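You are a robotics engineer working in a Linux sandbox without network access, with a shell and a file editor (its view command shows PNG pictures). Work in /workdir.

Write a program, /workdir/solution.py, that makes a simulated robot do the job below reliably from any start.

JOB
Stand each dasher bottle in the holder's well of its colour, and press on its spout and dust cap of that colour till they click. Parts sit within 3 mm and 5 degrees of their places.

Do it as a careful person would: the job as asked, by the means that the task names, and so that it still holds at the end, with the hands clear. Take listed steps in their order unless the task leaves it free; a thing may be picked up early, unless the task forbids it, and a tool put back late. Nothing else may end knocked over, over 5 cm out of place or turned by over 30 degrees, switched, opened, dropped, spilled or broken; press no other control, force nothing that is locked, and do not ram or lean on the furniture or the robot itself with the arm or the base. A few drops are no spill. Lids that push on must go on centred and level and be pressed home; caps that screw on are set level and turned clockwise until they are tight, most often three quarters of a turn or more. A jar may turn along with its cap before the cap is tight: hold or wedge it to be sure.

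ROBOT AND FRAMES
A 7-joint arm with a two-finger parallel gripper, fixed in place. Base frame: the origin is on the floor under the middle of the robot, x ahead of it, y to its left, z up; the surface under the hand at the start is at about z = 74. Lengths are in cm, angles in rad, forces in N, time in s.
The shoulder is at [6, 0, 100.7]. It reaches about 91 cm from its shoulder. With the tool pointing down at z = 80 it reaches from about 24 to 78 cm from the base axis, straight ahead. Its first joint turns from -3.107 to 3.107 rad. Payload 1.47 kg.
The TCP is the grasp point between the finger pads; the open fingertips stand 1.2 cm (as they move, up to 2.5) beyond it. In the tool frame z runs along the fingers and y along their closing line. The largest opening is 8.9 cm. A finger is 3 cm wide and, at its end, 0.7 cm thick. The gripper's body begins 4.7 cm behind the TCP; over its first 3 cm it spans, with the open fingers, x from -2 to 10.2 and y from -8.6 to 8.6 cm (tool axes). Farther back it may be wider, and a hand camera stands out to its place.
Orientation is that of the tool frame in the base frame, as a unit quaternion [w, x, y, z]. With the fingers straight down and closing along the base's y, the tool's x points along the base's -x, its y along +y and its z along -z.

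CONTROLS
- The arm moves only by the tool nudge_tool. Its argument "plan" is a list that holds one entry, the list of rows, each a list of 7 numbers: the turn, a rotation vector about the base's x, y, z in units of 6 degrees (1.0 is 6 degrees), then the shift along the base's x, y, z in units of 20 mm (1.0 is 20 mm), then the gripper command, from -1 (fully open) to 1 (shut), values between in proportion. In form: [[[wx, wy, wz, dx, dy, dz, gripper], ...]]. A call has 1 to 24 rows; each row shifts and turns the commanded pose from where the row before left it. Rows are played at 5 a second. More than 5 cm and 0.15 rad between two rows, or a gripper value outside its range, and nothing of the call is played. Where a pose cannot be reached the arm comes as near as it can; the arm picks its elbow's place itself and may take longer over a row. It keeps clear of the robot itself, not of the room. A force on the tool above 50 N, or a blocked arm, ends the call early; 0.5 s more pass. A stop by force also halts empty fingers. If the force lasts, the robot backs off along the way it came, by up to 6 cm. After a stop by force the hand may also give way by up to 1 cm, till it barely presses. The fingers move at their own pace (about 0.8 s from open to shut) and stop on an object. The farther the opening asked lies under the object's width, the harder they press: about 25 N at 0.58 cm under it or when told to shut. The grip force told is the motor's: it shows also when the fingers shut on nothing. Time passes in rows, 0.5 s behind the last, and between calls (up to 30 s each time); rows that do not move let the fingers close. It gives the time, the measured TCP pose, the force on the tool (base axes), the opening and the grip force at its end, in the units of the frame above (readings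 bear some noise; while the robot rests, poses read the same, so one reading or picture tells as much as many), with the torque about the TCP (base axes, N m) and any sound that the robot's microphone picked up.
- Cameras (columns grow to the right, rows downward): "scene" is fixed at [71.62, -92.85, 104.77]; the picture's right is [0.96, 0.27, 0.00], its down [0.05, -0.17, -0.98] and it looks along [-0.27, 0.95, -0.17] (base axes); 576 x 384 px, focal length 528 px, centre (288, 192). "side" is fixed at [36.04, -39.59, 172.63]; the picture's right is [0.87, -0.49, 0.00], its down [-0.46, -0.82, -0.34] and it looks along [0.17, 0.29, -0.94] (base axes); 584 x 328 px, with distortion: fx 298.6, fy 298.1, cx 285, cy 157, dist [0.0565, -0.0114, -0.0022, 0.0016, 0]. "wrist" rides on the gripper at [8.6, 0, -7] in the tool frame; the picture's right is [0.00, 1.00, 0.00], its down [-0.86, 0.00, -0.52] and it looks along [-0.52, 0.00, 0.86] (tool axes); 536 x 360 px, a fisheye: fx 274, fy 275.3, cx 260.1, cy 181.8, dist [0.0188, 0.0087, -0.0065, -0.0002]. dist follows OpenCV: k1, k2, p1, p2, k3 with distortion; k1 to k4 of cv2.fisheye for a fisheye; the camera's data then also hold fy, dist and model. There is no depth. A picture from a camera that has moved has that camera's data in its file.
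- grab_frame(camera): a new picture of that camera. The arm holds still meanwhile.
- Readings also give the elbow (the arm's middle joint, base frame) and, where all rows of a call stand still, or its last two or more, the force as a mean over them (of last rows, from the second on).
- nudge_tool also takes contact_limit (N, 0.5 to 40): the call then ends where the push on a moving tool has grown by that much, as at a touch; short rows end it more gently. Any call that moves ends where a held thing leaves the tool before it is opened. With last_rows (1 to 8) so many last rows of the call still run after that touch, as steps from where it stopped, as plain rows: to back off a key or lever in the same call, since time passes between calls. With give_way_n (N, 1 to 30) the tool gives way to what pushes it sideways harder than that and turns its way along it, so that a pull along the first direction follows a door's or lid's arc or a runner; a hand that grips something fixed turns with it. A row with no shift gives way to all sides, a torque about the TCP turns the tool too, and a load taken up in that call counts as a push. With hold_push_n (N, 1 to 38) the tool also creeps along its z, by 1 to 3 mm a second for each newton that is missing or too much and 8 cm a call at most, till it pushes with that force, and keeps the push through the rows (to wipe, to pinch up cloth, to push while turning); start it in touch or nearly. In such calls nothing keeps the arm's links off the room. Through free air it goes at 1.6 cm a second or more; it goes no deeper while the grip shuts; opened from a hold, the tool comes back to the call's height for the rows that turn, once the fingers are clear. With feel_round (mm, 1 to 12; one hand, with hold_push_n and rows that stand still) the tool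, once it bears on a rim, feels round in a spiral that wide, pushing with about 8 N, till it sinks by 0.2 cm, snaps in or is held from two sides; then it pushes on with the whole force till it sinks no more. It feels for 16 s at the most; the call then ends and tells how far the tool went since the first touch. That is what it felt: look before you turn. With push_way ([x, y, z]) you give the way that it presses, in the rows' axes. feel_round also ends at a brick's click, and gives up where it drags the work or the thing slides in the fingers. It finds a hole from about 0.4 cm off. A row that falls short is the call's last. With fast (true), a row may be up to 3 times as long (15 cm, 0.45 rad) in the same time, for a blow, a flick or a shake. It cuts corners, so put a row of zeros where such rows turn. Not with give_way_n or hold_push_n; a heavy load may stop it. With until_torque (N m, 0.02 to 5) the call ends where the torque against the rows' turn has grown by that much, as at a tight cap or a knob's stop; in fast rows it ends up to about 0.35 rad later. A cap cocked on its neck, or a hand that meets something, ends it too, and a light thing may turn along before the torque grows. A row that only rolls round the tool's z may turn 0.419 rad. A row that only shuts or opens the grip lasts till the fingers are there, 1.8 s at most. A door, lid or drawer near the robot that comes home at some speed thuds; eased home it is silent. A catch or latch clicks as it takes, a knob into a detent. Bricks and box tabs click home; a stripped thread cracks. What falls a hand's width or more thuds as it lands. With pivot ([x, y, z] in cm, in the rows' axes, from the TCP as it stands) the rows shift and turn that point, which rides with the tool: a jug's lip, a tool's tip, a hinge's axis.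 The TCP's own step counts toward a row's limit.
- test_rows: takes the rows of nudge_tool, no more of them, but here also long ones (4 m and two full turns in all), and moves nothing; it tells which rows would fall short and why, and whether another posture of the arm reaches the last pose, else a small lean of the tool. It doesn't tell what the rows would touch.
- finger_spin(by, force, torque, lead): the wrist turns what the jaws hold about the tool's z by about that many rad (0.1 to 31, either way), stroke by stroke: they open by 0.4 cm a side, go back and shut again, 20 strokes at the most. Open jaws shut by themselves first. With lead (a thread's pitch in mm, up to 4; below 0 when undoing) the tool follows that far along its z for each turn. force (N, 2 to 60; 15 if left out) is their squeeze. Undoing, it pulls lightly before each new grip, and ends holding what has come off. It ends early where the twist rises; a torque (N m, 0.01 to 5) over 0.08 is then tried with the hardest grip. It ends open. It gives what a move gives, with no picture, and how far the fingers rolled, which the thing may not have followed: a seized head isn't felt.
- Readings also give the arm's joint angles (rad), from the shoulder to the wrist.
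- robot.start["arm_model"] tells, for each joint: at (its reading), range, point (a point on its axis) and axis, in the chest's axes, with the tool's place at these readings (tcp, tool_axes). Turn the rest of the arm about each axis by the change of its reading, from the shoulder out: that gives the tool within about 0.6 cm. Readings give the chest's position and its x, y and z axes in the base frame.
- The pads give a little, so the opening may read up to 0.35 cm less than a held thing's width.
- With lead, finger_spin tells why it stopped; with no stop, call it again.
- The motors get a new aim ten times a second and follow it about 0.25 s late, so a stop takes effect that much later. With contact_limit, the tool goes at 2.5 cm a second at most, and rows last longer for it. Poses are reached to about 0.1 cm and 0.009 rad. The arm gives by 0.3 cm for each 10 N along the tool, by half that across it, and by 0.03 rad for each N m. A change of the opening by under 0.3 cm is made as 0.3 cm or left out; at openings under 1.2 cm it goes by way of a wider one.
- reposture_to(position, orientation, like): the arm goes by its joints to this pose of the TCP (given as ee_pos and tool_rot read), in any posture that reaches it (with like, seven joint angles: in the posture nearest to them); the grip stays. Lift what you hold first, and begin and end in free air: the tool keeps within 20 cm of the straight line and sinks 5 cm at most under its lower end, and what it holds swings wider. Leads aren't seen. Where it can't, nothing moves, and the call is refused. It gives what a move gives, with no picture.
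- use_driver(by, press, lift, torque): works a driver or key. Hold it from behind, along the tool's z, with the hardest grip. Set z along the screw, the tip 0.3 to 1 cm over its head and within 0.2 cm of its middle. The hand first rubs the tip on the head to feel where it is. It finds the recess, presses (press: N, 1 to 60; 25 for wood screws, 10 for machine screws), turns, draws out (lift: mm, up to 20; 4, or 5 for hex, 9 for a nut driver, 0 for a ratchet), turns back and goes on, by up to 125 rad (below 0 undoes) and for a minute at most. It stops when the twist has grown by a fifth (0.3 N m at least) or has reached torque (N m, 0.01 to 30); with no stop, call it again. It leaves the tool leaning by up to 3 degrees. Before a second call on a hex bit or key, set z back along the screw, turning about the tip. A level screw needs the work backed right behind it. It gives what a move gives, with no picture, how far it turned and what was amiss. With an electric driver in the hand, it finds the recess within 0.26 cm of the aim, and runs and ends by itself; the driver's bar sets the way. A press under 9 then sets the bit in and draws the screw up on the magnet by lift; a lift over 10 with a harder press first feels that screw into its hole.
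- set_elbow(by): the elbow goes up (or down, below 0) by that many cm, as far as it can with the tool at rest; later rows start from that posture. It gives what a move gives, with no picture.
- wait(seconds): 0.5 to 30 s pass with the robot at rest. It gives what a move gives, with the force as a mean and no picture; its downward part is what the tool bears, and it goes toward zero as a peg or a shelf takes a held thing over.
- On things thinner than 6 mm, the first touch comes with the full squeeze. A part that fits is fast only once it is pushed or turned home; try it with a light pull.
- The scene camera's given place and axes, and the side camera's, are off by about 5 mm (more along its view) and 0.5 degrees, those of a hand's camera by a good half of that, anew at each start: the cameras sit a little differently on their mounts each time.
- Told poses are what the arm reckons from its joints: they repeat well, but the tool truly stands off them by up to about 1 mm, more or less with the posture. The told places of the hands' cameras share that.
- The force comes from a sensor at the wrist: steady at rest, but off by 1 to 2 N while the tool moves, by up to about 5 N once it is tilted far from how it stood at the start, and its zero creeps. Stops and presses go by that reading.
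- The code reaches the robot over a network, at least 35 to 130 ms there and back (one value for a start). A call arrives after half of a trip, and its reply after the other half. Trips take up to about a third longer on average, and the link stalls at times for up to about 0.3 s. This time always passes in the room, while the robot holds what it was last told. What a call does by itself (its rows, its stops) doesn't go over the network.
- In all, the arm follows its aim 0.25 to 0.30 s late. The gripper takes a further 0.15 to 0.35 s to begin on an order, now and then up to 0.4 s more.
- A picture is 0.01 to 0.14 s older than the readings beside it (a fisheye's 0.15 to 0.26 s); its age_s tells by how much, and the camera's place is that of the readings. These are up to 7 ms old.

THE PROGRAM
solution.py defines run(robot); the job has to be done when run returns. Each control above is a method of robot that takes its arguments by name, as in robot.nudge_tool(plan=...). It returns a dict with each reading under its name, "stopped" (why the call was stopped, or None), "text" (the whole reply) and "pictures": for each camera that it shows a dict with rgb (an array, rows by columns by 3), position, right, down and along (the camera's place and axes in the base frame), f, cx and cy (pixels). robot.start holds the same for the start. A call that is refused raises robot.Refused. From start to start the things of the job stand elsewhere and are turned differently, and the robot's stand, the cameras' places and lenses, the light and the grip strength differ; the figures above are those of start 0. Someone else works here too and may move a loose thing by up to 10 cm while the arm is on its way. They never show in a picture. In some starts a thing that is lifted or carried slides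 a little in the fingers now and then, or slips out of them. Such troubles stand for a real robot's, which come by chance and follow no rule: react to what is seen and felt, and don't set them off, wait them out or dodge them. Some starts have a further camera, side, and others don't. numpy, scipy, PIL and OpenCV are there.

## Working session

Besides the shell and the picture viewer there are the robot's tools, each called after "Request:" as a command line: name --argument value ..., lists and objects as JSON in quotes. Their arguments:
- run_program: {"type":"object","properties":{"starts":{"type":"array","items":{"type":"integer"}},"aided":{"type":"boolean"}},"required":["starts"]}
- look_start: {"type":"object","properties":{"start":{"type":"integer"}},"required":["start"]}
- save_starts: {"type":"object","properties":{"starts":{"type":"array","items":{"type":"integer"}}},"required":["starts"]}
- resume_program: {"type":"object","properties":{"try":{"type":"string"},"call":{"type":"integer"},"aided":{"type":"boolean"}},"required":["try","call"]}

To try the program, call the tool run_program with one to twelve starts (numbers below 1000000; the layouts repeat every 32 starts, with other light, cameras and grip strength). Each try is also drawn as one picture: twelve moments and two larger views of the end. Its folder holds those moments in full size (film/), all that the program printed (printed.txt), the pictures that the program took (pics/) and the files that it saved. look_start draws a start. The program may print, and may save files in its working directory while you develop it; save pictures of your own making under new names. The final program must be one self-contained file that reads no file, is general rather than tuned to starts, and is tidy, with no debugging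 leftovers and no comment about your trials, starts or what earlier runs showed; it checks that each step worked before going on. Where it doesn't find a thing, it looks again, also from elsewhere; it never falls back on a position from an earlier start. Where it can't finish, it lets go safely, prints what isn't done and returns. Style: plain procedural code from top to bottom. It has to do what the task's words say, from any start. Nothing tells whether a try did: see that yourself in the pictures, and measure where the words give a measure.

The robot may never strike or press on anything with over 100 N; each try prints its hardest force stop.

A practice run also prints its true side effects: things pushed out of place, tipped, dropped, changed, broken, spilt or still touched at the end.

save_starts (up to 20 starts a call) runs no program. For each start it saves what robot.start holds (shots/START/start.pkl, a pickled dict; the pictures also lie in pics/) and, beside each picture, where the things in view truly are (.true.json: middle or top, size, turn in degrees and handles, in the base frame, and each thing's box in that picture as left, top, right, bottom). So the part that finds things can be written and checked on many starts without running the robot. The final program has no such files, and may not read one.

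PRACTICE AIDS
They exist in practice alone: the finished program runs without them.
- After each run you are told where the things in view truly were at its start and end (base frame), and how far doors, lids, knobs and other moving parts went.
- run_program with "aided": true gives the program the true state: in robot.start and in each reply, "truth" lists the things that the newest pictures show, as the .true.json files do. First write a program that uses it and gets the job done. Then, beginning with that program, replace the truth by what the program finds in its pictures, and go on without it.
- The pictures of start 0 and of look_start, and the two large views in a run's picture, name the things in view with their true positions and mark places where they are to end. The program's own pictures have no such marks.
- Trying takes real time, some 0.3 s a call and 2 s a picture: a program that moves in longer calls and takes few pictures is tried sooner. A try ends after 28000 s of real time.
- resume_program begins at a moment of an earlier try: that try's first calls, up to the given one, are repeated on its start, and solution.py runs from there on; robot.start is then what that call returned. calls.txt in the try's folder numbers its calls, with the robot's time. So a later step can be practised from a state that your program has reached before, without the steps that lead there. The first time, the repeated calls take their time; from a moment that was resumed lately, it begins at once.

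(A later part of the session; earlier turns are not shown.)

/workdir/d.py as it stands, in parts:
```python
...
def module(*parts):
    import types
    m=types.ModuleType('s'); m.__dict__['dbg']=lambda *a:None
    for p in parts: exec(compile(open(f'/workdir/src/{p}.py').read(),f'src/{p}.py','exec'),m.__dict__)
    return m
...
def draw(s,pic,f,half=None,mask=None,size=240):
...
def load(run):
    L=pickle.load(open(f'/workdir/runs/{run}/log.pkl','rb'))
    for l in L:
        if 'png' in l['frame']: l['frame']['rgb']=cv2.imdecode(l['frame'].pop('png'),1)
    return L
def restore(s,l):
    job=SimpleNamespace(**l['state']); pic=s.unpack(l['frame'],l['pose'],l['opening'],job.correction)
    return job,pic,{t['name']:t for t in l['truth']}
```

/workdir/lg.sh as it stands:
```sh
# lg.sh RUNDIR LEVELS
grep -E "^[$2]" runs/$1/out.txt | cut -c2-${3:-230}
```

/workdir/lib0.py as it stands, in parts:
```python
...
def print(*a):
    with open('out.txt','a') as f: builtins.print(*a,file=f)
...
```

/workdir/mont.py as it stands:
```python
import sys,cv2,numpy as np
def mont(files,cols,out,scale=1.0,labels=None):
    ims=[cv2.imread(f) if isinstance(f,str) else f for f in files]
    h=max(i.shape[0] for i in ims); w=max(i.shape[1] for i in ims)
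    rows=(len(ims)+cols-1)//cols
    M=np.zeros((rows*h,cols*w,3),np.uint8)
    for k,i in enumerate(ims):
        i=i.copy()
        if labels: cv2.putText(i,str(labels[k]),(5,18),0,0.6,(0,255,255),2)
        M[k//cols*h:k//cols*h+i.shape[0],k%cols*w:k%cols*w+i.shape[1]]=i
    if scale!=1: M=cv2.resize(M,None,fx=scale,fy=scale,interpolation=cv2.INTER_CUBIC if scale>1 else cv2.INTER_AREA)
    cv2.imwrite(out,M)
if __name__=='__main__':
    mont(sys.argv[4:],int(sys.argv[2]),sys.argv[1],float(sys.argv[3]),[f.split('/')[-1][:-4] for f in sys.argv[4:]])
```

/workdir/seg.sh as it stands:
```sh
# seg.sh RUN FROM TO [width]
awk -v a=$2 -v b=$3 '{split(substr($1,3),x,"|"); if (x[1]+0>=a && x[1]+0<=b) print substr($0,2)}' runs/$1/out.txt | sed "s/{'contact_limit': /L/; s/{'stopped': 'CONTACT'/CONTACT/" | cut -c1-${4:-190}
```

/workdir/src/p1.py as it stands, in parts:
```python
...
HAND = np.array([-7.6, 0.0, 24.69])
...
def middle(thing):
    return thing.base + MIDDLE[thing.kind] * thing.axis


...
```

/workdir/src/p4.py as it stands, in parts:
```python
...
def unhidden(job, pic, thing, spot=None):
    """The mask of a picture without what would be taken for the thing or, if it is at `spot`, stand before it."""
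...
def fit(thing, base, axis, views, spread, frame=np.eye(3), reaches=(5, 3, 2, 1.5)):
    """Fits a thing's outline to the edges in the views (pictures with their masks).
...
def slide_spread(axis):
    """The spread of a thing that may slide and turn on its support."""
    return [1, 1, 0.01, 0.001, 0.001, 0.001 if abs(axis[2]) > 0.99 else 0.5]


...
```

Request:
run_program --starts '[32,33,35,36,42,44,46,50]' --aided true

```text
start 32: the program ran to its end; ended at 829 s after 417 calls; force stops 0; side effects: none; picture: runs/018_start32/film.png
truly, at the start (base frame, cm): red dasher bottle middle [57.0, 20.8, 79.2], turned 177.0 degrees; yellow dasher bottle middle [35.8, 5.4, 79.2], turned 53.0 degrees; green dasher bottle middle [54.1, 10.1, 79.2], turned -30.0 degrees; blue dasher bottle middle [62.9, 15.6, 79.2], turned -136.0 degrees; purple dasher bottle middle [69.9, -1.0, 79.2], turned -55.0 degrees; red spout middle [54.5, -22.1, 75.3], turned -137.0 degrees; red dust cap middle [51.5, -26.7, 74.8], turned 88.0 degrees; yellow spout middle [81.7, -5.7, 75.3], turned -121.0 degrees; yellow dust cap middle [31.5, -1.1, 74.8], turned 70.0 degrees; green spout middle [67.6, -21.0, 75.3], turned -148.0 degrees; green dust cap middle [34.4, -7.7, 74.8], turned 170.0 degrees; blue spout middle [78.3, -8.8, 75.3], turned -8.0 degrees; blue dust cap middle [46.8, -22.3, 74.8], turned -58.0 degrees; purple spout middle [43.7, -15.1, 75.3], turned 154.0 degrees; purple dust cap middle [35.9, -13.7, 74.8], turned -78.0 degrees; spout block middle [46.8, -7.6, 75.3], turned -45.0 degrees
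truly, at the end (base frame, cm): red dasher bottle middle [43.7, 8.6, 80.2], turned 162.0 degrees; yellow dasher bottle middle [48.5, 3.8, 80.2], turned 54.0 degrees; green dasher bottle middle [53.4, -1.1, 80.2], turned -45.0 degrees; blue dasher bottle middle [58.2, -5.8, 80.2], turned -166.0 degrees; purple dasher bottle middle [63.1, -10.8, 80.2], turned -71.0 degrees; red spout middle [43.7, 8.6, 86.9], turned -84.0 degrees; red dust cap middle [43.7, 8.6, 88.6], turned 30.0 degrees; yellow spout middle [48.5, 3.8, 86.9], turned -12.0 degrees; yellow dust cap middle [48.5, 3.8, 88.6], turned 89.0 degrees; green spout middle [53.4, -1.1, 86.9], turned 68.0 degrees; green dust cap middle [53.4, -1.1, 88.6], turned 38.0 degrees; blue spout middle [58.2, -5.8, 86.9], turned 70.0 degrees; blue dust cap middle [58.2, -5.8, 88.6], turned 57.0 degrees; purple spout middle [63.1, -10.8, 86.9], turned -42.0 degrees; purple dust cap middle [63.1, -10.8, 88.6], turned 58.0 degrees; spout block middle [46.8, -7.6, 75.3], turned -45.0 degrees
All bottles stand in their wells with spouts and dust caps on.

start 33: the program ran to its end; ended at 912 s after 484 calls; force stops 0; side effects: none; picture: runs/018_start33/film.png
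truly, at the start (base frame, cm): red dasher bottle middle [51.7, 43.4, 79.2], turned 126.0 degrees; yellow dasher bottle middle [38.7, 62.5, 79.2], turned 54.0 degrees; green dasher bottle middle [56.4, 30.3, 79.2], turned -66.0 degrees; blue dasher bottle middle [61.7, 39.3, 79.2], turned -16.0 degrees; purple dasher bottle middle [36.4, 21.0, 79.2], turned -74.0 degrees; red spout middle [43.9, 58.9, 75.3], turned 136.0 degrees; red dust cap middle [42.7, 48.7, 74.8], turned -152.0 degrees; yellow spout middle [52.7, 25.0, 75.3], turned -77.0 degrees; yellow dust cap middle [17.1, 42.5, 74.8], turned -81.0 degrees; green spout middle [36.4, 54.7, 75.3], turned 54.0 degrees; green dust cap middle [26.2, 33.1, 74.8], turned 179.0 degrees; blue spout middle [47.3, 53.1, 75.3], turned 178.0 degrees; blue dust cap middle [44.3, 17.8, 74.8], turned -138.0 degrees; purple spout middle [44.5, 36.0, 78.1], turned -169.0 degrees; purple dust cap middle [22.0, 47.6, 74.8], turned 24.0 degrees; spout block middle [32.7, 34.8, 75.3], turned -45.0 degrees
truly, at the end (base frame, cm): red dasher bottle middle [29.6, 51.0, 80.2], turned 157.0 degrees; yellow dasher bottle middle [34.4, 46.3, 80.2], turned 54.0 degrees; green dasher bottle middle [39.1, 41.4, 80.2], turned -51.0 degrees; blue dasher bottle middle [44.0, 36.5, 80.2], turned -1.0 degrees; purple dasher bottle middle [48.8, 31.8, 80.2], turned -74.0 degrees; red spout middle [29.6, 51.0, 86.9], turned -7.0 degrees; red dust cap middle [29.6, 51.0, 88.6], turned 128.0 degrees; yellow spout middle [34.4, 46.3, 86.9], turned -4.0 degrees; yellow dust cap middle [34.4, 46.3, 88.6], turned -128.0 degrees; green spout middle [39.1, 41.4, 86.9], turned -141.0 degrees; green dust cap middle [39.1, 41.4, 88.6], turned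 -109.0 degrees; blue spout middle [44.0, 36.5, 86.9], turned -129.0 degrees; blue dust cap middle [44.0, 36.5, 88.6], turned -127.0 degrees; purple spout middle [48.8, 31.8, 86.9], turned -154.0 degrees; purple dust cap middle [48.8, 31.8, 88.6], turned -22.0 degrees; spout block middle [32.7, 34.8, 75.3], turned -45.0 degrees
All bottles stand in their wells with spouts and dust caps on.

start 35: the program ran to its end; ended at 882 s after 472 calls; force stops 0; side effects: none; picture: runs/018_start35/film.png
truly, at the start (base frame, cm): red dasher bottle middle [43.9, 54.5, 79.2], turned 66.0 degrees; yellow dasher bottle middle [29.5, 42.6, 79.2], turned -4.0 degrees; green dasher bottle middle [55.5, 52.0, 79.2], turned 90.0 degrees; blue dasher bottle middle [40.7, 18.6, 79.2], turned 39.0 degrees; purple dasher bottle middle [44.9, 47.4, 79.2], turned -7.0 degrees; red spout middle [35.2, 54.5, 75.3], turned -48.0 degrees; red dust cap middle [57.0, 45.4, 74.8], turned -43.0 degrees; yellow spout middle [30.5, 20.8, 75.3], turned -112.0 degrees; yellow dust cap middle [52.8, 21.4, 74.8], turned -1.0 degrees; green spout middle [41.9, 36.6, 78.1], turned 106.0 degrees; green dust cap middle [68.7, 23.2, 74.8], turned 84.0 degrees; blue spout middle [27.7, 50.9, 75.3], turned -171.0 degrees; blue dust cap middle [67.8, 47.1, 74.8], turned -171.0 degrees; purple spout middle [37.5, 44.4, 75.3], turned 92.0 degrees; purple dust cap middle [31.9, 29.7, 74.8], turned -160.0 degrees; spout block middle [48.5, 27.7, 75.3], turned 0.0 degrees
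truly, at the end (base frame, cm): red dasher bottle middle [35.0, 36.9, 80.2], turned 65.0 degrees; yellow dasher bottle middle [41.7, 36.9, 80.2], turned -21.0 degrees; green dasher bottle middle [48.5, 36.9, 80.2], turned 91.0 degrees; blue dasher bottle middle [55.3, 37.1, 80.2], turned 51.0 degrees; purple dasher bottle middle [62.1, 37.1, 80.2], turned -22.0 degrees; red spout middle [35.0, 36.9, 86.9], turned 114.0 degrees; red dust cap middle [35.0, 36.9, 88.6], turned 129.0 degrees; yellow spout middle [41.7, 36.9, 86.9], turned -153.0 degrees; yellow dust cap middle [41.7, 36.9, 88.6], turned 127.0 degrees; green spout middle [48.5, 36.9, 86.9], turned 31.0 degrees; green dust cap middle [48.5, 36.9, 88.6], turned 145.0 degrees; blue spout middle [55.3, 37.1, 86.9], turned -68.0 degrees; blue dust cap middle [55.3, 37.1, 88.6], turned -73.0 degrees; purple spout middle [62.1, 37.1, 86.9], turned -134.0 degrees; purple dust cap middle [62.1, 37.1, 88.6], turned -96.0 degrees; spout block middle [48.5, 27.7, 75.3], turned 0.0 degrees
All bottles stand in their wells with spouts and dust caps on.

start 36: the program ran to its end; ended at 920 s after 493 calls; force stops 0; side effects: none; picture: runs/018_start36/film.png
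truly, at the start (base frame, cm): red dasher bottle middle [62.9, 31.7, 79.2], turned 156.0 degrees; yellow dasher bottle middle [53.5, 53.1, 79.2], turned 44.0 degrees; green dasher bottle middle [60.7, 43.7, 79.2], turned -60.0 degrees; blue dasher bottle middle [49.8, 43.0, 79.2], turned -23.0 degrees; purple dasher bottle middle [46.3, 57.9, 79.2], turned 148.0 degrees; red spout middle [50.0, 15.4, 75.3], turned 173.0 degrees; red dust cap middle [45.7, 22.0, 74.8], turned 135.0 degrees; yellow spout middle [27.5, 29.1, 75.3], turned 121.0 degrees; yellow dust cap middle [42.9, 18.0, 74.8], turned -32.0 degrees; green spout middle [20.4, 46.6, 75.3], turned 170.0 degrees; green dust cap middle [16.6, 33.2, 74.8], turned 173.0 degrees; blue spout middle [37.7, 55.7, 75.3], turned -133.0 degrees; blue dust cap middle [54.0, 24.1, 74.8], turned -110.0 degrees; purple spout middle [24.5, 54.0, 75.3], turned 131.0 degrees; purple dust cap middle [20.2, 37.0, 75.8], turned -141.0 degrees
truly, at the end (base frame, cm): red dasher bottle middle [29.6, 50.9, 80.2], turned -172.0 degrees; yellow dasher bottle middle [34.4, 46.2, 80.2], turned 41.0 degrees; green dasher bottle middle [39.3, 41.5, 80.2], turned -41.0 degrees; blue dasher bottle middle [44.0, 36.5, 80.2], turned -24.0 degrees; purple dasher bottle middle [48.8, 31.9, 80.2], turned 117.0 degrees; red spout middle [29.6, 50.9, 86.9], turned -22.0 degrees; red dust cap middle [29.6, 50.9, 88.6], turned 162.0 degrees; yellow spout middle [34.4, 46.2, 86.9], turned -163.0 degrees; yellow dust cap middle [34.4, 46.2, 88.6], turned -116.0 degrees; green spout middle [39.3, 41.5, 86.9], turned -157.0 degrees; green dust cap middle [39.3, 41.5, 88.6], turned -97.0 degrees; blue spout middle [44.0, 36.5, 86.9], turned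 -40.0 degrees; blue dust cap middle [44.0, 36.5, 88.6], turned -117.0 degrees; purple spout middle [48.8, 31.9, 86.9], turned -52.0 degrees; purple dust cap middle [48.8, 31.9, 88.6], turned -172.0 degrees; spout block middle [32.7, 34.8, 75.3], turned -45.0 degrees
All bottles stand in their wells with spouts and dust caps on.

start 42: the program ran to its end; ended at 814 s after 425 calls; force stops 0; side effects: none; picture: runs/018_start42/film.png
truly, at the start (base frame, cm): red dasher bottle middle [42.6, 54.9, 79.2], turned -148.0 degrees; yellow dasher bottle middle [53.5, 45.5, 79.2], turned 173.0 degrees; green dasher bottle middle [50.8, 36.2, 79.2], turned -110.0 degrees; blue dasher bottle middle [47.5, 49.1, 79.2], turned -135.0 degrees; purple dasher bottle middle [61.0, 36.6, 79.2], turned -132.0 degrees; red spout middle [32.5, 54.5, 75.3], turned 135.0 degrees; red dust cap middle [56.8, 31.0, 74.8], turned -37.0 degrees; yellow spout middle [52.8, 6.8, 75.3], turned -113.0 degrees; yellow dust cap middle [45.1, 39.9, 74.8], turned -51.0 degrees; green spout middle [49.4, 24.8, 78.1], turned 23.0 degrees; green dust cap middle [62.8, 25.0, 74.8], turned 119.0 degrees; blue spout middle [17.0, 26.4, 75.3], turned -180.0 degrees; blue dust cap middle [25.1, 21.7, 74.8], turned -163.0 degrees; purple spout middle [36.8, 12.4, 75.3], turned 126.0 degrees; purple dust cap middle [58.3, 17.8, 74.8], turned 172.0 degrees; spout block middle [32.7, 27.7, 75.3], turned -45.0 degrees
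truly, at the end (base frame, cm): red dasher bottle middle [29.7, 43.9, 80.2], turned -148.0 degrees; yellow dasher bottle middle [34.4, 39.2, 80.2], turned -172.0 degrees; green dasher bottle middle [39.2, 34.3, 80.2], turned -93.0 degrees; blue dasher bottle middle [44.0, 29.6, 80.2], turned -134.0 degrees; purple dasher bottle middle [48.9, 24.6, 80.2], turned -134.0 degrees; red spout middle [29.7, 43.9, 86.9], turned 111.0 degrees; red dust cap middle [29.7, 43.9, 88.6], turned 123.0 degrees; yellow spout middle [34.4, 39.2, 86.9], turned 54.0 degrees; yellow dust cap middle [34.4, 39.2, 88.6], turned 39.0 degrees; green spout middle [39.2, 34.3, 86.9], turned 53.0 degrees; green dust cap middle [39.2, 34.3, 88.6], turned -8.0 degrees; blue spout middle [44.0, 29.6, 86.9], turned -95.0 degrees; blue dust cap middle [44.0, 29.6, 88.6], turned -143.0 degrees; purple spout middle [48.9, 24.6, 86.9], turned -82.0 degrees; purple dust cap middle [48.9, 24.6, 88.6], turned -48.0 degrees; spout block middle [32.7, 27.7, 75.3], turned -45.0 degrees
All bottles stand in their wells with spouts and dust caps on.

start 44: the program ran to its end; ended at 887 s after 446 calls; force stops 0; side effects: none; picture: runs/018_start44/film.png
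truly, at the start (base frame, cm): red dasher bottle middle [48.9, 62.5, 79.2], turned 105.0 degrees; yellow dasher bottle middle [11.1, 65.7, 79.2], turned 92.0 degrees; green dasher bottle middle [31.0, 59.8, 79.2], turned -156.0 degrees; blue dasher bottle middle [20.9, 59.8, 79.2], turned 169.0 degrees; purple dasher bottle middle [12.0, 55.3, 79.2], turned 16.0 degrees; red spout middle [22.4, 52.3, 75.3], turned 67.0 degrees; red dust cap middle [32.0, 31.7, 74.8], turned 179.0 degrees; yellow spout middle [40.4, 60.5, 75.3], turned 24.0 degrees; yellow dust cap middle [17.5, 27.5, 74.8], turned -141.0 degrees; green spout middle [49.3, 51.7, 75.3], turned 0.0 degrees; green dust cap middle [51.1, 55.6, 74.8], turned 2.0 degrees; blue spout middle [24.8, 29.6, 75.3], turned -140.0 degrees; blue dust cap middle [41.5, 31.1, 74.8], turned 18.0 degrees; purple spout middle [42.8, 40.5, 75.3], turned -139.0 degrees; purple dust cap middle [11.1, 33.6, 74.8], turned 59.0 degrees; spout block middle [28.5, 37.7, 75.3], turned 0.0 degrees
truly, at the end (base frame, cm): red dasher bottle middle [15.0, 47.1, 80.2], turned 119.0 degrees; yellow dasher bottle middle [21.7, 47.1, 80.2], turned 78.0 degrees; green dasher bottle middle [28.4, 47.0, 80.2], turned -156.0 degrees; blue dasher bottle middle [35.3, 47.1, 80.2], turned 154.0 degrees; purple dasher bottle middle [42.2, 47.0, 80.2], turned -14.0 degrees; red spout middle [15.0, 47.1, 86.9], turned 147.0 degrees; red dust cap middle [15.0, 47.1, 88.6], turned 152.0 degrees; yellow spout middle [21.7, 47.1, 86.9], turned 114.0 degrees; yellow dust cap middle [21.7, 47.1, 88.6], turned -83.0 degrees; green spout middle [28.4, 47.0, 86.9], turned 28.0 degrees; green dust cap middle [28.4, 47.0, 88.6], turned -82.0 degrees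; blue spout middle [35.3, 47.1, 86.9], turned -126.0 degrees; blue dust cap middle [35.3, 47.1, 88.6], turned -100.0 degrees; purple spout middle [42.2, 47.0, 86.9], turned -40.0 degrees; purple dust cap middle [42.2, 47.0, 88.6], turned -28.0 degrees; spout block middle [28.5, 37.7, 75.3], turned 0.0 degrees
All bottles stand in their wells with spouts and dust caps on.

start 46: the program ran to its end; ended at 1145 s after 609 calls; force stops 0; side effects: none; picture: runs/018_start46/film.png
truly, at the start (base frame, cm): red dasher bottle middle [39.1, 8.3, 79.2], turned 29.0 degrees; yellow dasher bottle middle [62.5, 6.4, 79.2], turned -12.0 degrees; green dasher bottle middle [54.1, -19.6, 79.2], turned -21.0 degrees; blue dasher bottle middle [83.3, -6.6, 79.2], turned -50.0 degrees; purple dasher bottle middle [56.7, 15.8, 79.2], turned 79.0 degrees; red spout middle [37.5, -4.9, 75.3], turned 108.0 degrees; red dust cap middle [55.7, 23.4, 74.8], turned 40.0 degrees; yellow spout middle [67.7, 14.7, 75.3], turned -159.0 degrees; yellow dust cap middle [45.1, -7.5, 74.8], turned 3.0 degrees; green spout middle [32.4, 3.7, 75.3], turned 129.0 degrees; green dust cap middle [72.1, -8.8, 75.0], turned 49.0 degrees; blue spout middle [63.5, -11.8, 75.3], turned -148.0 degrees; blue dust cap middle [66.4, -20.1, 74.8], turned 32.0 degrees; purple spout middle [75.9, -1.1, 75.3], turned -161.0 degrees; purple dust cap middle [51.1, -12.8, 74.8], turned -21.0 degrees
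truly, at the end (base frame, cm): red dasher bottle middle [47.2, 12.0, 80.2], turned 29.0 degrees; yellow dasher bottle middle [52.1, 7.4, 80.2], turned -9.0 degrees; green dasher bottle middle [57.0, 2.4, 80.2], turned 9.0 degrees; blue dasher bottle middle [61.8, -2.4, 80.2], turned -49.0 degrees; purple dasher bottle middle [66.6, -7.2, 80.2], turned 49.0 degrees; red spout middle [47.2, 12.0, 86.9], turned 37.0 degrees; red dust cap middle [47.2, 12.0, 88.6], turned 69.0 degrees; yellow spout middle [52.1, 7.4, 86.9], turned 54.0 degrees; yellow dust cap middle [52.1, 7.4, 88.6], turned 79.0 degrees; green spout middle [57.0, 2.4, 86.9], turned 53.0 degrees; green dust cap middle [57.0, 2.4, 88.6], turned 54.0 degrees; blue spout middle [61.8, -2.4, 86.9], turned -83.0 degrees; blue dust cap middle [61.8, -2.4, 88.6], turned -93.0 degrees; purple spout middle [66.6, -7.2, 86.9], turned -82.0 degrees; purple dust cap middle [66.6, -7.2, 88.6], turned -66.0 degrees; spout block middle [50.3, -4.1, 75.3], turned -45.0 degrees
Not done: yellow dust cap

start 50: the program ran to its end; ended at 771 s after 391 calls; force stops 0; side effects: none; picture: runs/018_start50/film.png
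truly, at the start (base frame, cm): red dasher bottle middle [55.2, 51.2, 79.2], turned -27.0 degrees; yellow dasher bottle middle [47.4, 45.8, 79.2], turned -152.0 degrees; green dasher bottle middle [56.5, 38.3, 79.2], turned 30.0 degrees; blue dasher bottle middle [44.7, 38.6, 79.2], turned 77.0 degrees; purple dasher bottle middle [70.7, 40.2, 79.2], turned 44.0 degrees; red spout middle [56.7, 16.7, 75.3], turned 167.0 degrees; red dust cap middle [65.6, 20.3, 74.8], turned 7.0 degrees; yellow spout middle [36.1, 47.0, 75.3], turned 69.0 degrees; yellow dust cap middle [49.9, 17.6, 74.8], turned -31.0 degrees; green spout middle [39.9, 11.6, 75.3], turned -149.0 degrees; green dust cap middle [27.5, 19.9, 74.8], turned 106.0 degrees; blue spout middle [29.6, 27.7, 75.3], turned -25.0 degrees; blue dust cap middle [30.5, 15.4, 74.8], turned 50.0 degrees; purple spout middle [67.1, 14.3, 75.3], turned -157.0 degrees; purple dust cap middle [55.4, 12.4, 74.8], turned 123.0 degrees; spout block middle [48.5, 22.7, 75.3], turned 0.0 degrees
truly, at the end (base frame, cm): red dasher bottle middle [34.9, 32.0, 80.2], turned 3.0 degrees; yellow dasher bottle middle [41.7, 31.9, 80.2], turned -175.0 degrees; green dasher bottle middle [48.6, 32.1, 80.2], turned 30.0 degrees; blue dasher bottle middle [55.3, 32.1, 80.2], turned 62.0 degrees; purple dasher bottle middle [62.0, 32.0, 80.2], turned 45.0 degrees; red spout middle [34.9, 32.0, 86.9], turned 84.0 degrees; red dust cap middle [34.9, 32.0, 88.6], turned 113.0 degrees; yellow spout middle [41.7, 31.9, 86.9], turned 66.0 degrees; yellow dust cap middle [41.7, 31.9, 88.6], turned 107.0 degrees; green spout middle [48.6, 32.1, 86.9], turned 114.0 degrees; green dust cap middle [48.6, 32.1, 88.6], turned -43.0 degrees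; blue spout middle [55.3, 32.1, 86.9], turned -159.0 degrees; blue dust cap middle [55.3, 32.1, 88.6], turned 130.0 degrees; purple spout middle [62.0, 32.0, 86.9], turned -69.0 degrees; purple dust cap middle [62.0, 32.0, 88.6], turned -98.0 degrees; spout block middle [48.5, 22.7, 75.3], turned 0.0 degrees
All bottles stand in their wells with spouts and dust caps on.
```

```bash
cd /workdir && cat > odd.sh <<'E'
for r in "$@"; do echo == $r; sh lg.sh $r 0 160 | grep -v "PLAN.*cost=[012]\.[0-9]$" | grep -v "STAGED\|PLAN.*SHIFT" | grep -vE "IN HAND.*\[ ?-?0\.[0-3][0-9]* +-?0\.[0-3][0-9]* +-?0\.[0-3][0-9]* *\] dtilt -?[0-4] " | sed -E 's/[yrgbp][sdb]:\.[4-9][0-9]*(e\.[0-4])? ?//g' | grep -vE "SURVEY *[a-z:.0-9]{0,8}$" | head -30; done
E
sh odd.sh 018_start46 018_start32 018_start33 018_start35 018_start36 018_start42 018_start44 018_start50; grep -h "TOP" runs/01[78]*/out.txt | awk '{k=$3; v=($4=="dust")?$6:$5; o=($4=="dust")?$8:$7; print k,$4,v,o}' | sort -k3 -n | head -12
```

```text
== 018_start46
[8|9] REFUSED [ 0.85 -0.59  0.02  2.15  0.02  1.18 -0.02] -> [-0.34 -0.89  0.1   2.68  0.53  1.05 -1.32]
[58|110] TAKE FAILED
[60|112] REFUSED [-0.32  0.78  0.26  1.23 -0.13  1.12 -2.59] -> [-0.37 -0.9   0.1   2.68  0.55  1.06 -1.33]
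[89|168] IN HAND green dust cap offset(tool) [ 0.29  0.06 -0.12] dtilt -6 z 81.27 nudge_tool
[330|651] FIT FAILED
[337|666] REFUSED [ 0.52  0.73 -0.24  1.45 -0.36  1.17  2.08] -> [-0.37 -0.9   0.1   2.68  0.55  1.06 -1.33]
[458|903] PLAN yellow dust cap slant 75 w=1.7 open=2.6 cost=3.6
[473|932] TRUTH MOVED yellow spout [52.2, 7.3, 86.9] -> [51.8, 6.5, 87.0] tilt 5
[473|932] IN HAND yellow dust cap offset(tool) [0.48 0.11 0.99] dtilt 5 z 89.03 nudge_tool
[474|934] TRUTH MOVED yellow spout [51.8, 6.5, 87.0] -> [52.1, 7.4, 86.9] tilt 0
[474|934] TRUTH MOVED yellow dust cap [51.7, 6.3, 88.7] -> [52.1, 7.4, 88.6] tilt 0
[475|936] REFUSED [ 0.68  0.88 -0.14  1.34 -0.71  1.97  2.47] -> [-0.37 -0.9   0.1   2.68  0.55  1.06 -1.33]
[492|962] SURVEY yd:MISSING 
[507|981] SURVEY yd:MISSING 
[522|1000] SURVEY yd:MISSING 
[562|1083] REFUSED [-0.64  0.92  0.3   1.01  0.7   1.71 -2.04] -> [-0.37 -0.9   0.1   2.68  0.55  1.06 -1.33]
[578|1107] SURVEY yd:MISSING
[593|1126] SURVEY yd:MISSING
[608|1144] SURVEY yd:MISSING
[609|1145] END real 998 surveys 9 pics 92 tries [1, 1, 1, 1, 2, 1, 1, 1, 2, 3, 1, 1, 3, 1, 2] left ['yellow dust cap']
== 018_start32
[116|232] TRUTH MOVED purple spout [43.7, -15.1, 75.3] -> [44.0, -18.6, 75.3] tilt 90
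[119|238] TAKE FAILED
[417|829] END real 744 surveys 3 pics 56 tries [1, 1, 1, 1, 1, 1, 2, 1, 2, 2, 1, 1, 2, 1, 1] left []
== 018_start33
[60|110] IN HAND green dasher bottle offset(tool) [ 0.28  0.08 -0.  ] dtilt 1 z 91.56 nudge_tool
[484|912] END real 815 surveys 2 pics 57 tries [1, 1, 1, 1, 1, 1, 1, 2, 2, 2, 2, 2, 1, 2, 2] left []
== 018_start35
[121|237] IN HAND green dasher bottle offset(tool) [-1.02  0.03  3.15] dtilt 0 z 88.48 nudge_tool
[121|237]    . nudge  [55.34, 51.66, 88.48] F [0.2, 0.4, 0.5] w 0.0 14.2 {'stopped': 'stopped in row 5: the held thing left the tool; the commanded pose is now
[121|239] TAKE FAILED
[256|487] TRUTH MOVED purple spout [39.7, 50.7, 75.3] -> [39.1, 50.4, 75.3] tilt 91
[315|593] IN HAND blue dust cap offset(tool) [0.22 0.   0.23] dtilt 7 z 95.31 nudge_tool
[472|882] END real 804 surveys 3 pics 60 tries [1, 1, 2, 1, 1, 1, 1, 2, 1, 2, 2, 1, 2, 1, 2] left []
== 018_start36
[176|336] PLAN green spout slant 75 w=2.6 open=3.5 cost=4.2
[345|658] IN HAND green dust cap offset(tool) [0.09 0.03 0.08] dtilt 30 z 82.97 nudge_tool
[346|664] IN HAND green dust cap offset(tool) [ 0.07 -0.05  0.07] dtilt 103 z 92.23 nudge_tool
[348|669] IN HAND green dust cap offset(tool) [ 0.02 -0.01  0.02] dtilt 146 z 95.29 nudge_tool
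[349|675] IN HAND green dust cap offset(tool) [ 0.03 -0.06  0.04] dtilt 169 z 95.25 nudge_tool
[354|689] IN HAND green dust cap offset(tool) [-0.22 -0.15 -0.01] dtilt 167 z 89.33 nudge_tool
[357|698] FIT FAILED
[405|784] TRUTH MOVED blue spout [44.1, 36.5, 86.9] -> [44.7, 36.5, 86.9] tilt 3
[405|784] TRUTH MOVED blue dust cap [44.1, 36.4, 88.6] -> [44.8, 36.5, 88.7] tilt 3
[406|786] TRUTH MOVED blue spout [44.7, 36.5, 86.9] -> [44.0, 36.5, 86.9] tilt 0
[406|786] TRUTH MOVED blue dust cap [44.8, 36.5, 88.7] -> [44.0, 36.5, 88.6] tilt 0
[444|848] TOP yellow dust cap 0.55 off 1.24 err 1.2
[444|848] STRAIGHTEN yellow dust cap [ 0.04 -0.08  1.  ] slant 0 w=1.75 open=3.5 cost=0.0
[449|858] TRUTH MOVED yellow spout [34.4, 46.2, 86.9] -> [35.1, 45.7, 87.0] tilt 4
[449|858] TRUTH MOVED yellow dust cap [34.4, 46.2, 88.6] -> [35.2, 45.7, 88.7] tilt 4
[450|860] TRUTH MOVED yellow spout [35.1, 45.7, 87.0] -> [34.8, 46.6, 86.9] tilt 3
[450|860] TRUTH MOVED yellow dust cap [35.2, 45.7, 88.7] -> [34.8, 46.7, 88.7] tilt 3
[451|861] TRUTH MOVED yellow spout [34.8, 46.6, 86.9] -> [34.4, 46.1, 86.9] tilt 0
[451|861] TRUTH MOVED yellow dust cap [34.8, 46.7, 88.7] -> [34.4, 46.1, 88.6] tilt 0
[468|883] TOP yellow dust cap 0.58 off 1.54 err 1.41
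[468|883] STRAIGHTEN yellow dust cap [ 0.06 -0.09  0.99] slant 0 w=1.75 open=3.5 cost=0.0
[473|893] TRUTH MOVED yellow spout [34.6, 46.0, 86.9] -> [35.3, 45.6, 87.0] tilt 6
[473|893] TRUTH MOVED yellow dust cap [34.6, 46.0, 88.6] -> [35.5, 45.5, 88.7] tilt 6
[474|894] TRUTH MOVED yellow spout [35.3, 45.6, 87.0] -> [34.8, 46.7, 86.9] tilt 3
[474|894] TRUTH MOVED yellow dust cap [35.5, 45.5, 88.7] -> [34.9, 46.8, 88.7] tilt 3
[475|896] TRUTH MOVED yellow spout [34.8, 46.7, 86.9] -> [34.4, 46.2, 86.9] tilt 0
[475|896] TRUTH MOVED yellow dust cap [34.9, 46.8, 88.7] -> [34.4, 46.2, 88.6] tilt 0
[493|920] END real 840 surveys 6 pics 70 tries [1, 1, 1, 1, 1, 1, 2, 1, 2, 2, 1, 1, 2, 1, 1] left []
== 018_start42
[57|109] IN HAND green dasher bottle offset(tool) [ 0.44 -0.02  0.02] dtilt 0 z 89.22 nudge_tool
[163|317] TRUTH MOVED yellow spout [52.8, 6.8, 75.3] -> [54.1, 5.6, 75.3] tilt 91
[164|320] TRUTH MOVED yellow spout [54.1, 5.6, 75.3] -> [56.8, 3.3, 75.3] tilt 91
[166|323] TAKE FAILED
[425|814] END real 748 surveys 3 pics 57 tries [1, 1, 1, 1, 1, 1, 2, 2, 1, 1, 1, 2, 1, 2, 1] left []
== 018_start44
[184|379] TRUTH MOVED red spout [18.0, 58.0, 75.2] -> [26.1, 63.4, 75.3] tilt 91
[187|388] TAKE FAILED
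[446|887] END real 779 surveys 3 pics 59 tries [1, 1, 1, 1, 1, 3, 1, 2, 1, 2, 1, 2, 1, 1, 1] left []
== 018_start50
[391|771] END real 697 surveys 2 pics 48 tries [1, 1, 1, 1, 1, 1, 1, 1, 2, 1, 2, 1, 1, 1, 1] left []
yellow dust 0.55 1.24
yellow dust 0.56 0.61
yellow dust 0.56 0.86
blue dust 0.58 0.31
yellow dust 0.58 1.54
yellow dust 0.61 0.07
yellow dust 0.61 0.49
yellow dust 0.62 0.41
yellow dust 0.62 0.46
yellow dust 0.62 0.52
yellow dust 0.63 0.45
blue dust 0.65 0.08
```

```bash
cd /workdir && f() { echo "== $1 $2"; sh seg.sh $1 $2 $3 ${4:-170} | grep -v "travel\|repos\|gone\|PIC"; }; f 018_start46 456 474 200; f 018_start46 316 332;  f 018_start36 334 358 | grep -v "nudge  "; f 018_start36 400 406; grep -n "green dust cap" runs/018_start36/out.txt | grep -E "inspect|hover|PLAN|MOVED" | cut -c1-200
```

```text
== 018_start46 456
[456|900]    . nudge  [43.21, -7.08, 96.18] F [-0.2, 0.5, 0.5] w 8.87 0.0 
[458|903] inspect yellow dust cap match 0.66 shown 1.0 at [44.91 -7.42 74.82] tilt 94 ERR [-0.19  0.08  0.02] truetilt 94
[458|903] PLAN yellow dust cap slant 75 w=1.7 open=2.6 cost=3.6
[459|903]    . nudge  [43.21, -7.08, 96.18] F [-0.1, 0.7, 0.5] w 2.64 0.0 
[461|907]    . nudge  [45.59, -7.45, 87.04] F [0.1, 0.4, 1.1] w 2.64 0.0 
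[462|908]    . nudge L5} [45.63, -7.43, 83.05] F [0.0, 0.4, 1.2] w 2.64 0.2 
[464|911] hover yellow dust cap match 0.66 shown 1.0 at [44.82 -7.41 74.82] tilt 94 ERR [-0.28  0.09  0.02] truetilt 94
[465|911]    . nudge L5} [45.57, -7.39, 77.04] F [-0.1, 0.4, 0.9] w 2.64 0.1 
[466|914]    . nudge  [45.58, -7.4, 77.14] F [-0.1, 0.5, 2.3] w 1.67 27.8 
[467|916]    . nudge  [45.55, -7.41, 81.18] F [0.5, 0.1, 0.9] w 1.61 28.5 
[467|917] route [52.7   9.58 94.65] (26, array([82., 83., 89., 93., 94., 94., 95.]))
[468|917]    . nudge  [51.02, 8.67, 95.23] F [0.7, -1.4, 2.4] w 1.61 27.2 
[469|923]    . nudge  [52.65, 9.57, 95.16] F [-0.1, -1.6, 2.4] w 1.55 27.9 
[470|924]    . nudge L5} [52.72, 9.6, 94.68] F [0.4, -1.3, 2.4] w 1.55 27.9 
[471|925]    . nudge L4} [52.75, 9.63, 89.28] F [0.5, -1.0, 4.9] w 1.55 27.9 
[472|931]    . nudge L4} [52.8, 9.62, 89.27] F [0.3, -0.9, 4.4] w 1.55 27.4 CONTACT}
[472|932] tap [0. 0. 0.] height 0.02 yellow dust cap match 0 shown 0 at [52.19  7.33 88.73] tilt 0 ERR [-0.01  0.13  0.03] truetilt 1
[473|932] TRUTH MOVED yellow spout [52.2, 7.3, 86.9] -> [51.8, 6.5, 87.0] tilt 5
[473|932] IN HAND yellow dust cap offset(tool) [0.48 0.11 0.99] dtilt 5 z 89.03 nudge_tool
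[473|932]    . nudge L12} [52.7, 9.6, 89.03] F [0.4, -1.3, 2.3] w 0.0 20.2 CONTACT, 'heard': 'snap'}
[473|934] SLIPPED OUT yellow dust cap
[474|934] TRUTH MOVED yellow spout [51.8, 6.5, 87.0] -> [52.1, 7.4, 86.9] tilt 0
[474|934] TRUTH MOVED yellow dust cap [51.7, 6.3, 88.7] -> [52.1, 7.4, 88.6] tilt 0
[474|934]    . nudge  [52.69, 9.6, 98.1] F [0.3, -1.7, 2.0] w 0.0 20.4 
== 018_start46 316
[316|621]    . nudge L4} [66.09, -9.47, 89.32] F [-1.2, 1.0, -0.8] w 2.57 28.0 CONTACT}
[316|624] tap [-0.33 -0.57  0.  ] height 1.82 purple spout match 0 shown 0 at [66.08 -7.65 88.77] tilt 0 ERR [-0.12  0.05  0.27] truetilt 2
[317|624]    . nudge  [66.07, -9.48, 90.13] F [-1.3, 0.8, -1.7] w 2.57 27.7 
[318|625]    . nudge L4} [66.21, -8.24, 89.31] F [-1.1, 1.0, -0.3] w 2.57 27.6 CONTACT}
[318|628] tap [-0.33  0.57 -0.  ] height 1.81 purple spout match 0 shown 0 at [66.21 -6.42 88.76] tilt 0 ERR [-0.09  0.08  0.16] truetilt 2
[319|628]    . nudge  [66.14, -8.21, 90.17] F [-0.9, 1.3, -1.6] w 2.57 27.8 
[320|629]    . nudge L4} [66.77, -9.47, 89.35] F [-1.6, 1.2, -0.7] w 2.57 28.2 CONTACT}
[320|632] tap [ 0.33 -0.57  0.  ] height 1.85 purple spout match 0 shown 0 at [66.78 -7.68 88.79] tilt 0 ERR [-0.02  0.02  0.19] truetilt 2
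[321|632]    . nudge  [66.75, -9.46, 90.18] F [-1.5, 1.9, -1.9] w 2.57 27.9 
[322|633]    . nudge L4} [65.83, -8.84, 89.32] F [-1.5, 1.2, -0.2] w 2.57 27.8 CONTACT}
[322|636] tap [-0.66  0.    0.  ] height 1.82 purple spout match 0 shown 0 at [65.82 -7.02 88.77] tilt 0 ERR [-0.08  0.08  0.17] truetilt 1
[323|636]    . nudge  [65.79, -8.83, 90.24] F [-1.3, 1.0, -1.7] w 2.57 28.0 
[324|637]    . nudge L4} [67.19, -8.84, 89.34] F [-1.6, 1.0, -0.9] w 2.57 28.1 CONTACT}
[324|640] tap [ 0.66 -0.    0.  ] height 1.84 purple spout match 0 shown 0 at [67.21 -7.06 88.77] tilt 0 ERR [-0.09  0.04  0.17] truetilt 2
[325|640]    . nudge  [67.07, -8.8, 90.24] F [-1.4, 1.4, -1.3] w 2.57 27.9 
[326|640]    . nudge L4} [66.4, -7.73, 89.32] F [-1.6, 1.0, -0.5] w 2.57 27.8 CONTACT}
[326|644] tap [0.   1.14 0.  ] height 1.82 purple spout match 0 shown 0 at [66.39 -5.91 88.77] tilt 0 ERR [-0.11  0.09  0.17] truetilt 2
[327|644]    . nudge  [66.4, -7.7, 90.14] F [-1.4, 1.0, -1.4] w 2.57 27.7 
[328|644]    . nudge L4} [66.48, -10.05, 89.32] F [-1.8, 1.3, -0.8] w 2.57 28.2 CONTACT}
[328|648] tap [-0.   -1.14  0.  ] height 1.82 purple spout match 0 shown 0 at [66.46 -8.23 88.77] tilt 0 ERR [-0.04  0.07  0.17] truetilt 2
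[329|648]    . nudge  [66.46, -10.05, 90.17] F [-1.4, 1.4, -1.2] w 2.57 27.8 
[330|649]    . nudge  [66.48, -9.97, 94.26] F [-1.3, 1.3, -1.5] w 2.57 28.4 
[330|651] FIT FAILED
[330|651] route [65.23 10.23 81.1 ] (19, array([94., 94., 96., 92., 86.]))
[331|651]    . nudge  [65.29, 10.37, 82.56] F [0.7, -0.3, 1.2] w 2.57 27.3 
[332|656]    . nudge L5} [65.24, 10.34, 81.07] F [0.5, -0.5, 1.2] w 2.57 28.2 
== 018_start36 334
[335|643] inspect green dust cap match 0.56 shown 1.0 at [16.63 33.27 74.82] tilt 94 ERR [0.03 0.07 0.02] truetilt 94
[335|643] PLAN green dust cap slant -60 w=1.6 open=3.4 cost=1.5
[339|649]    . nudge L5} [17.82, 33.29, 83.11] F [0.3, 0.9, -0.5] w 3.44 0.0 
[341|652] hover green dust cap match 0.51 shown 1.0 at [16.72 33.29 74.82] tilt 94 ERR [0.12 0.09 0.02] truetilt 94
[342|652]    . nudge L5} [17.82, 33.29, 77.11] F [0.1, 1.1, -0.7] w 3.44 0.1 
[344|658] route [37.08 40.95 95.09] (48, array([82., 82., 82., 82., 83., 83., 83., 83., 83., 89., 95., 96.]))
[345|658] IN HAND green dust cap offset(tool) [0.09 0.03 0.08] dtilt 30 z 82.97 nudge_tool
[346|664] IN HAND green dust cap offset(tool) [ 0.07 -0.05  0.07] dtilt 103 z 92.23 nudge_tool
[346|668] route [38.76 39.28 95.09] (41, array([92., 92., 92., 92., 92., 92., 92., 92., 94., 95., 95.]))
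[347|669] route [37.32 40.38 95.09] (28, array([92., 92., 92., 92., 92., 92., 96.]))
[348|669] IN HAND green dust cap offset(tool) [ 0.02 -0.01  0.02] dtilt 146 z 95.29 nudge_tool
[349|675] IN HAND green dust cap offset(tool) [ 0.03 -0.06  0.04] dtilt 169 z 95.25 nudge_tool
[350|678]    . nudge L4} [37.31, 40.38, 92.73] F [-0.7, -1.9, 3.5] w 1.73 27.6 CONTACT}
[350|681] tap [ 0. -0.  0.] height 3.04 green dust cap match 0 shown 0 at [39.37 41.55 91.75] tilt 0 ERR [-0.13  0.05 -0.05] truetilt 169
[352|682]    . nudge L4} [37.68, 40.52, 89.76] F [-0.5, -1.5, 4.3] w 1.73 28.3 CONTACT}
[352|687] tap [0.33 0.19 0.  ] height 0.07 green dust cap match 0 shown 0 at [39.73 41.68 88.76] tilt 0 ERR [-0.07  0.08 -0.04] truetilt 169
[353|687]    . nudge L12} [37.71, 40.66, 89.71] F [-0.2, -1.4, 4.9] w 1.73 28.3 CONTACT}
[354|689] IN HAND green dust cap offset(tool) [-0.22 -0.15 -0.01] dtilt 167 z 89.33 nudge_tool
[354|689]    . nudge L20} [37.97, 40.8, 89.33] F [2.3, -0.3, 24.0] w 1.68 28.4 
[355|693]    . nudge L30} [38.12, 40.87, 89.27] F [-0.8, -2.5, 29.3] w 1.68 28.4 
[356|695]    . nudge L35} [38.19, 40.92, 89.24] F [-2.2, -4.2, 29.9] w 1.68 27.6 
[357|698] FIT FAILED
[357|698] route [53.81 22.45 81.11] (27, array([96., 93., 87., 83., 83., 82., 82.]))
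[358|698] IN HAND green dust cap offset(tool) [-0.13  0.01 -0.09] dtilt -4 z 81.48 nudge_tool
== 018_start36 400
[400|773]    . nudge  [39.9, 39.26, 93.57] F [0.4, -0.5, 0.3] w 1.51 27.7 
[401|774]    . nudge L4} [39.98, 39.66, 92.76] F [0.1, -1.0, 1.7] w 1.51 28.1 CONTACT}
[401|776] tap [-0.1   0.37 -0.  ] height 3.08 green dust cap match 0 shown 0 at [39.37 41.99 91.79] tilt 0 ERR [-0.03 -0.01  0.09] truetilt 2
[402|776]    . nudge  [39.91, 39.5, 93.61] F [0.3, -0.8, 0.0] w 1.51 28.0 
[403|777]    . nudge L4} [40.05, 38.8, 89.81] F [0.0, -0.7, 2.4] w 1.51 27.9 CONTACT}
[403|782] tap [ 0.1  -0.37  0.  ] height 0.13 green dust cap match 0 shown 0 at [39.43 41.11 88.82] tilt 0 ERR [ 0.03 -0.09  0.02] truetilt 2
[404|782]    . nudge L12} [40.04, 38.86, 89.71] F [-0.2, -0.8, 1.6] w 1.51 28.0 CONTACT, 'heard': 'snap'}
[405|784] TRUTH MOVED blue spout [44.1, 36.5, 86.9] -> [44.7, 36.5, 86.9] tilt 3
[405|784] TRUTH MOVED blue dust cap [44.1, 36.4, 88.6] -> [44.8, 36.5, 88.7] tilt 3
[405|784]    . nudge  [40.07, 38.78, 89.77] F [-0.1, -0.4, 3.2] w 3.0 0.0 
[406|786] TRUTH MOVED blue spout [44.7, 36.5, 86.9] -> [44.0, 36.5, 86.9] tilt 0
[406|786] TRUTH MOVED blue dust cap [44.8, 36.5, 88.7] -> [44.0, 36.5, 88.6] tilt 0
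[406|786]    . nudge  [40.07, 38.72, 95.79] F [0.4, -0.7, 0.1] w 3.04 0.0 
465:1[335|643] inspect green dust cap match 0.56 shown 1.0 at [16.63 33.27 74.82] tilt 94 ERR [0.03 0.07 0.02] truetilt 94
467:0[335|643] PLAN green dust cap slant -60 w=1.6 open=3.4 cost=1.5
474:1[341|652] hover green dust cap match 0.51 shown 1.0 at [16.72 33.29 74.82] tilt 94 ERR [0.12 0.09 0.02] truetilt 94
538:1[383|741] inspect green dust cap match 0.75 shown 1.0 at [54.42 22.78 74.82] tilt 94 ERR [0.02 0.08 0.02] truetilt 92
541:0[383|741] PLAN green dust cap slant 60 w=1.6 open=3.4 cost=1.5
548:1[389|750] hover green dust cap match 0.69 shown 1.0 at [54.35 22.69 74.82] tilt 94 ERR [-0.05 -0.01  0.02] truetilt 92
```

```bash
cd /workdir && sh seg.sh 018_start46 284 316 170 | grep "tap\|hover\|inspect\|PLAN\|IN HAND"; grep -n "purple bottle" runs/018_start46/out.txt | grep tap | cut -c1-200; sh seg.sh 018_start36 344 348 250 | grep nudge
cat > c8.py <<'E'
from d import *
s=module('p1','p2','p3','p4','p5','p6')
L=load('018_start36'); ims=[]
for l in [l for l in L if l['call'] in (335,341,383,389)]+[L[4]]:
    job,pic,T=restore(s,l); t=job.things[12]
    if t.base is None: t=keep
    keep=keep if l['call']>341 or l is L[4] else t
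    views=[(pic,s.unhidden(job,pic,t,s.middle(t)))]; other=t.axis*[-1,-1,1]
    fs=[s.fit(t,b,a,views,s.slide_spread(a)) for b,a in ((t.base,t.axis),(s.middle(t)-1.8*other,other))]
    print(l['call'],[(round(f.match,2),f.axis) for f in fs])
    ims.append(np.vstack([draw(s,pic,f,size=200) for f in fs]))
row=[]
for l in [l for l in L if 444<l['call']<=468][-5:]:
    job,pic,T=restore(s,l); t=job.things[11]; row.append(draw(s,pic,t,half=40,size=200))
cv2.imwrite('v/t.png',np.vstack([np.hstack(ims),np.hstack(row)]))
E
python3 c8.py
```

```text
[284|564] inspect purple spout match 0.61 shown 1.0 at [64.87  9.46 75.3 ] tilt 90 ERR [-0.33  0.06 -0.  ] truetilt 91
[284|564] PLAN purple spout slant -60 w=2.6 open=4.4 cost=0.7
[290|574] hover purple spout match 0.53 shown 1.0 at [64.98  9.5  75.3 ] tilt 90 ERR [-0.22  0.1  -0.  ] truetilt 91
[296|586] IN HAND purple spout offset(tool) [ 0.27 -0.05  0.07] dtilt 2 z 89.33 nudge_tool
[296|589] tap [ 0. -0.  0.] height 1.83 purple spout match 0 shown 0 at [66.66 -7.14 88.77] tilt 0 ERR [-0.04  0.06  0.27] truetilt 2
[298|592] tap [0.   0.38 0.  ] height 1.82 purple spout match 0 shown 0 at [66.49 -6.7  88.77] tilt 0 ERR [-0.11  0.1   0.17] truetilt 2
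[300|595] tap [-0.   -0.38  0.  ] height 1.83 purple spout match 0 shown 0 at [66.49 -7.46 88.77] tilt 0 ERR [-0.11  0.04  0.27] truetilt 2
[302|598] tap [-0.33  0.19 -0.  ] height 1.77 purple spout match 0 shown 0 at [66.21 -6.84 88.71] tilt 0 ERR [-0.09  0.06  0.21] truetilt 2
[304|602] tap [ 0.33 -0.19  0.  ] height 1.81 purple spout match 0 shown 0 at [66.79 -7.25 88.76] tilt 0 ERR [-0.11  0.05  0.16] truetilt 2
[306|605] tap [0.33 0.19 0.  ] height 1.81 purple spout match 0 shown 0 at [66.82 -6.86 88.76] tilt 0 ERR [-0.08  0.04  0.16] truetilt 2
[308|609] tap [-0.33 -0.19  0.  ] height 1.82 purple spout match 0 shown 0 at [66.18 -7.27 88.75] tilt 0 ERR [-0.02  0.03  0.25] truetilt 2
[310|612] tap [0.   0.76 0.  ] height 1.80 purple spout match 0 shown 0 at [66.53 -6.25 88.75] tilt 0 ERR [-0.07  0.05  0.15] truetilt 2
[312|617] tap [-0.   -0.76  0.  ] height 1.84 purple spout match 0 shown 0 at [66.43 -7.82 88.79] tilt 0 ERR [-0.07  0.08  0.19] truetilt 2
[314|621] tap [0.33 0.57 0.  ] height 1.84 purple spout match 0 shown 0 at [66.87 -6.51 88.78] tilt 0 ERR [-0.03 -0.01  0.18] truetilt 2
[316|624] tap [-0.33 -0.57  0.  ] height 1.82 purple spout match 0 shown 0 at [66.08 -7.65 88.77] tilt 0 ERR [-0.12  0.05  0.27] truetilt 2
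223:1[146|287] tap [0. 0. 0.] height -0.00 purple bottle match 0 shown 0 at [66.49 -7.06 80.25] tilt 0 ERR [-0.01  0.04 -0.05] truetilt 0
545:1[367|726] tap [-0.  0.  0.] height -0.00 purple bottle match 0 shown 0 at [66.52 -7.05 80.25] tilt 0 ERR [-0.18  0.15 -0.05] truetilt 1
[344|657]    . nudge  [17.79, 33.31, 81.14] F [0.1, 1.2, -0.8] w 1.76 27.6 
[345|658] IN HAND green dust cap offset(tool) [0.09 0.03 0.08] dtilt 30 z 82.97 nudge_tool
[345|658]    . nudge  [27.21, 36.97, 82.97] F [0.6, -0.4, 0.7] w 1.76 27.8 
[346|664] IN HAND green dust cap offset(tool) [ 0.07 -0.05  0.07] dtilt 103 z 92.23 nudge_tool
[346|664]    . nudge  [33.37, 39.42, 92.23] F [-0.1, -1.3, 1.9] w 1.73 27.8 {'out of reach, approached as far as the arm can': "row 16 (row 16: the arm would meet the robot's body; short b"}
[347|668]    . nudge  [33.38, 39.23, 92.18] F [-0.2, -1.2, 1.9] w 1.73 27.9 {'out of reach, approached as far as the arm can': "row 3 (row 3: the arm would meet the robot's body; short by "}
[348|669] IN HAND green dust cap offset(tool) [ 0.02 -0.01  0.02] dtilt 146 z 95.29 nudge_tool
[348|669]    . nudge  [37.37, 37.94, 95.29] F [-0.5, -1.2, 2.1] w 1.73 28.3 
335 [(np.float64(0.56), array([ 1.  ,  0.01, -0.07])), (np.float64(0.64), array([-0.99,  0.11, -0.07]))]
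341 [(np.float64(0.51), array([ 1.  ,  0.04, -0.07])), (np.float64(0.56), array([-1.  ,  0.06, -0.07]))]
383 [(np.float64(0.75), array([ 0.87,  0.5 , -0.07])), (np.float64(0.56), array([-0.93, -0.37, -0.07]))]
389 [(np.float64(0.69), array([ 0.87,  0.5 , -0.07])), (np.float64(0.44), array([-0.92, -0.37, -0.07]))]
16 [(np.float64(0.65), array([ 1.  , -0.03, -0.07])), (np.float64(0.67), array([-0.99,  0.15, -0.07]))]
```

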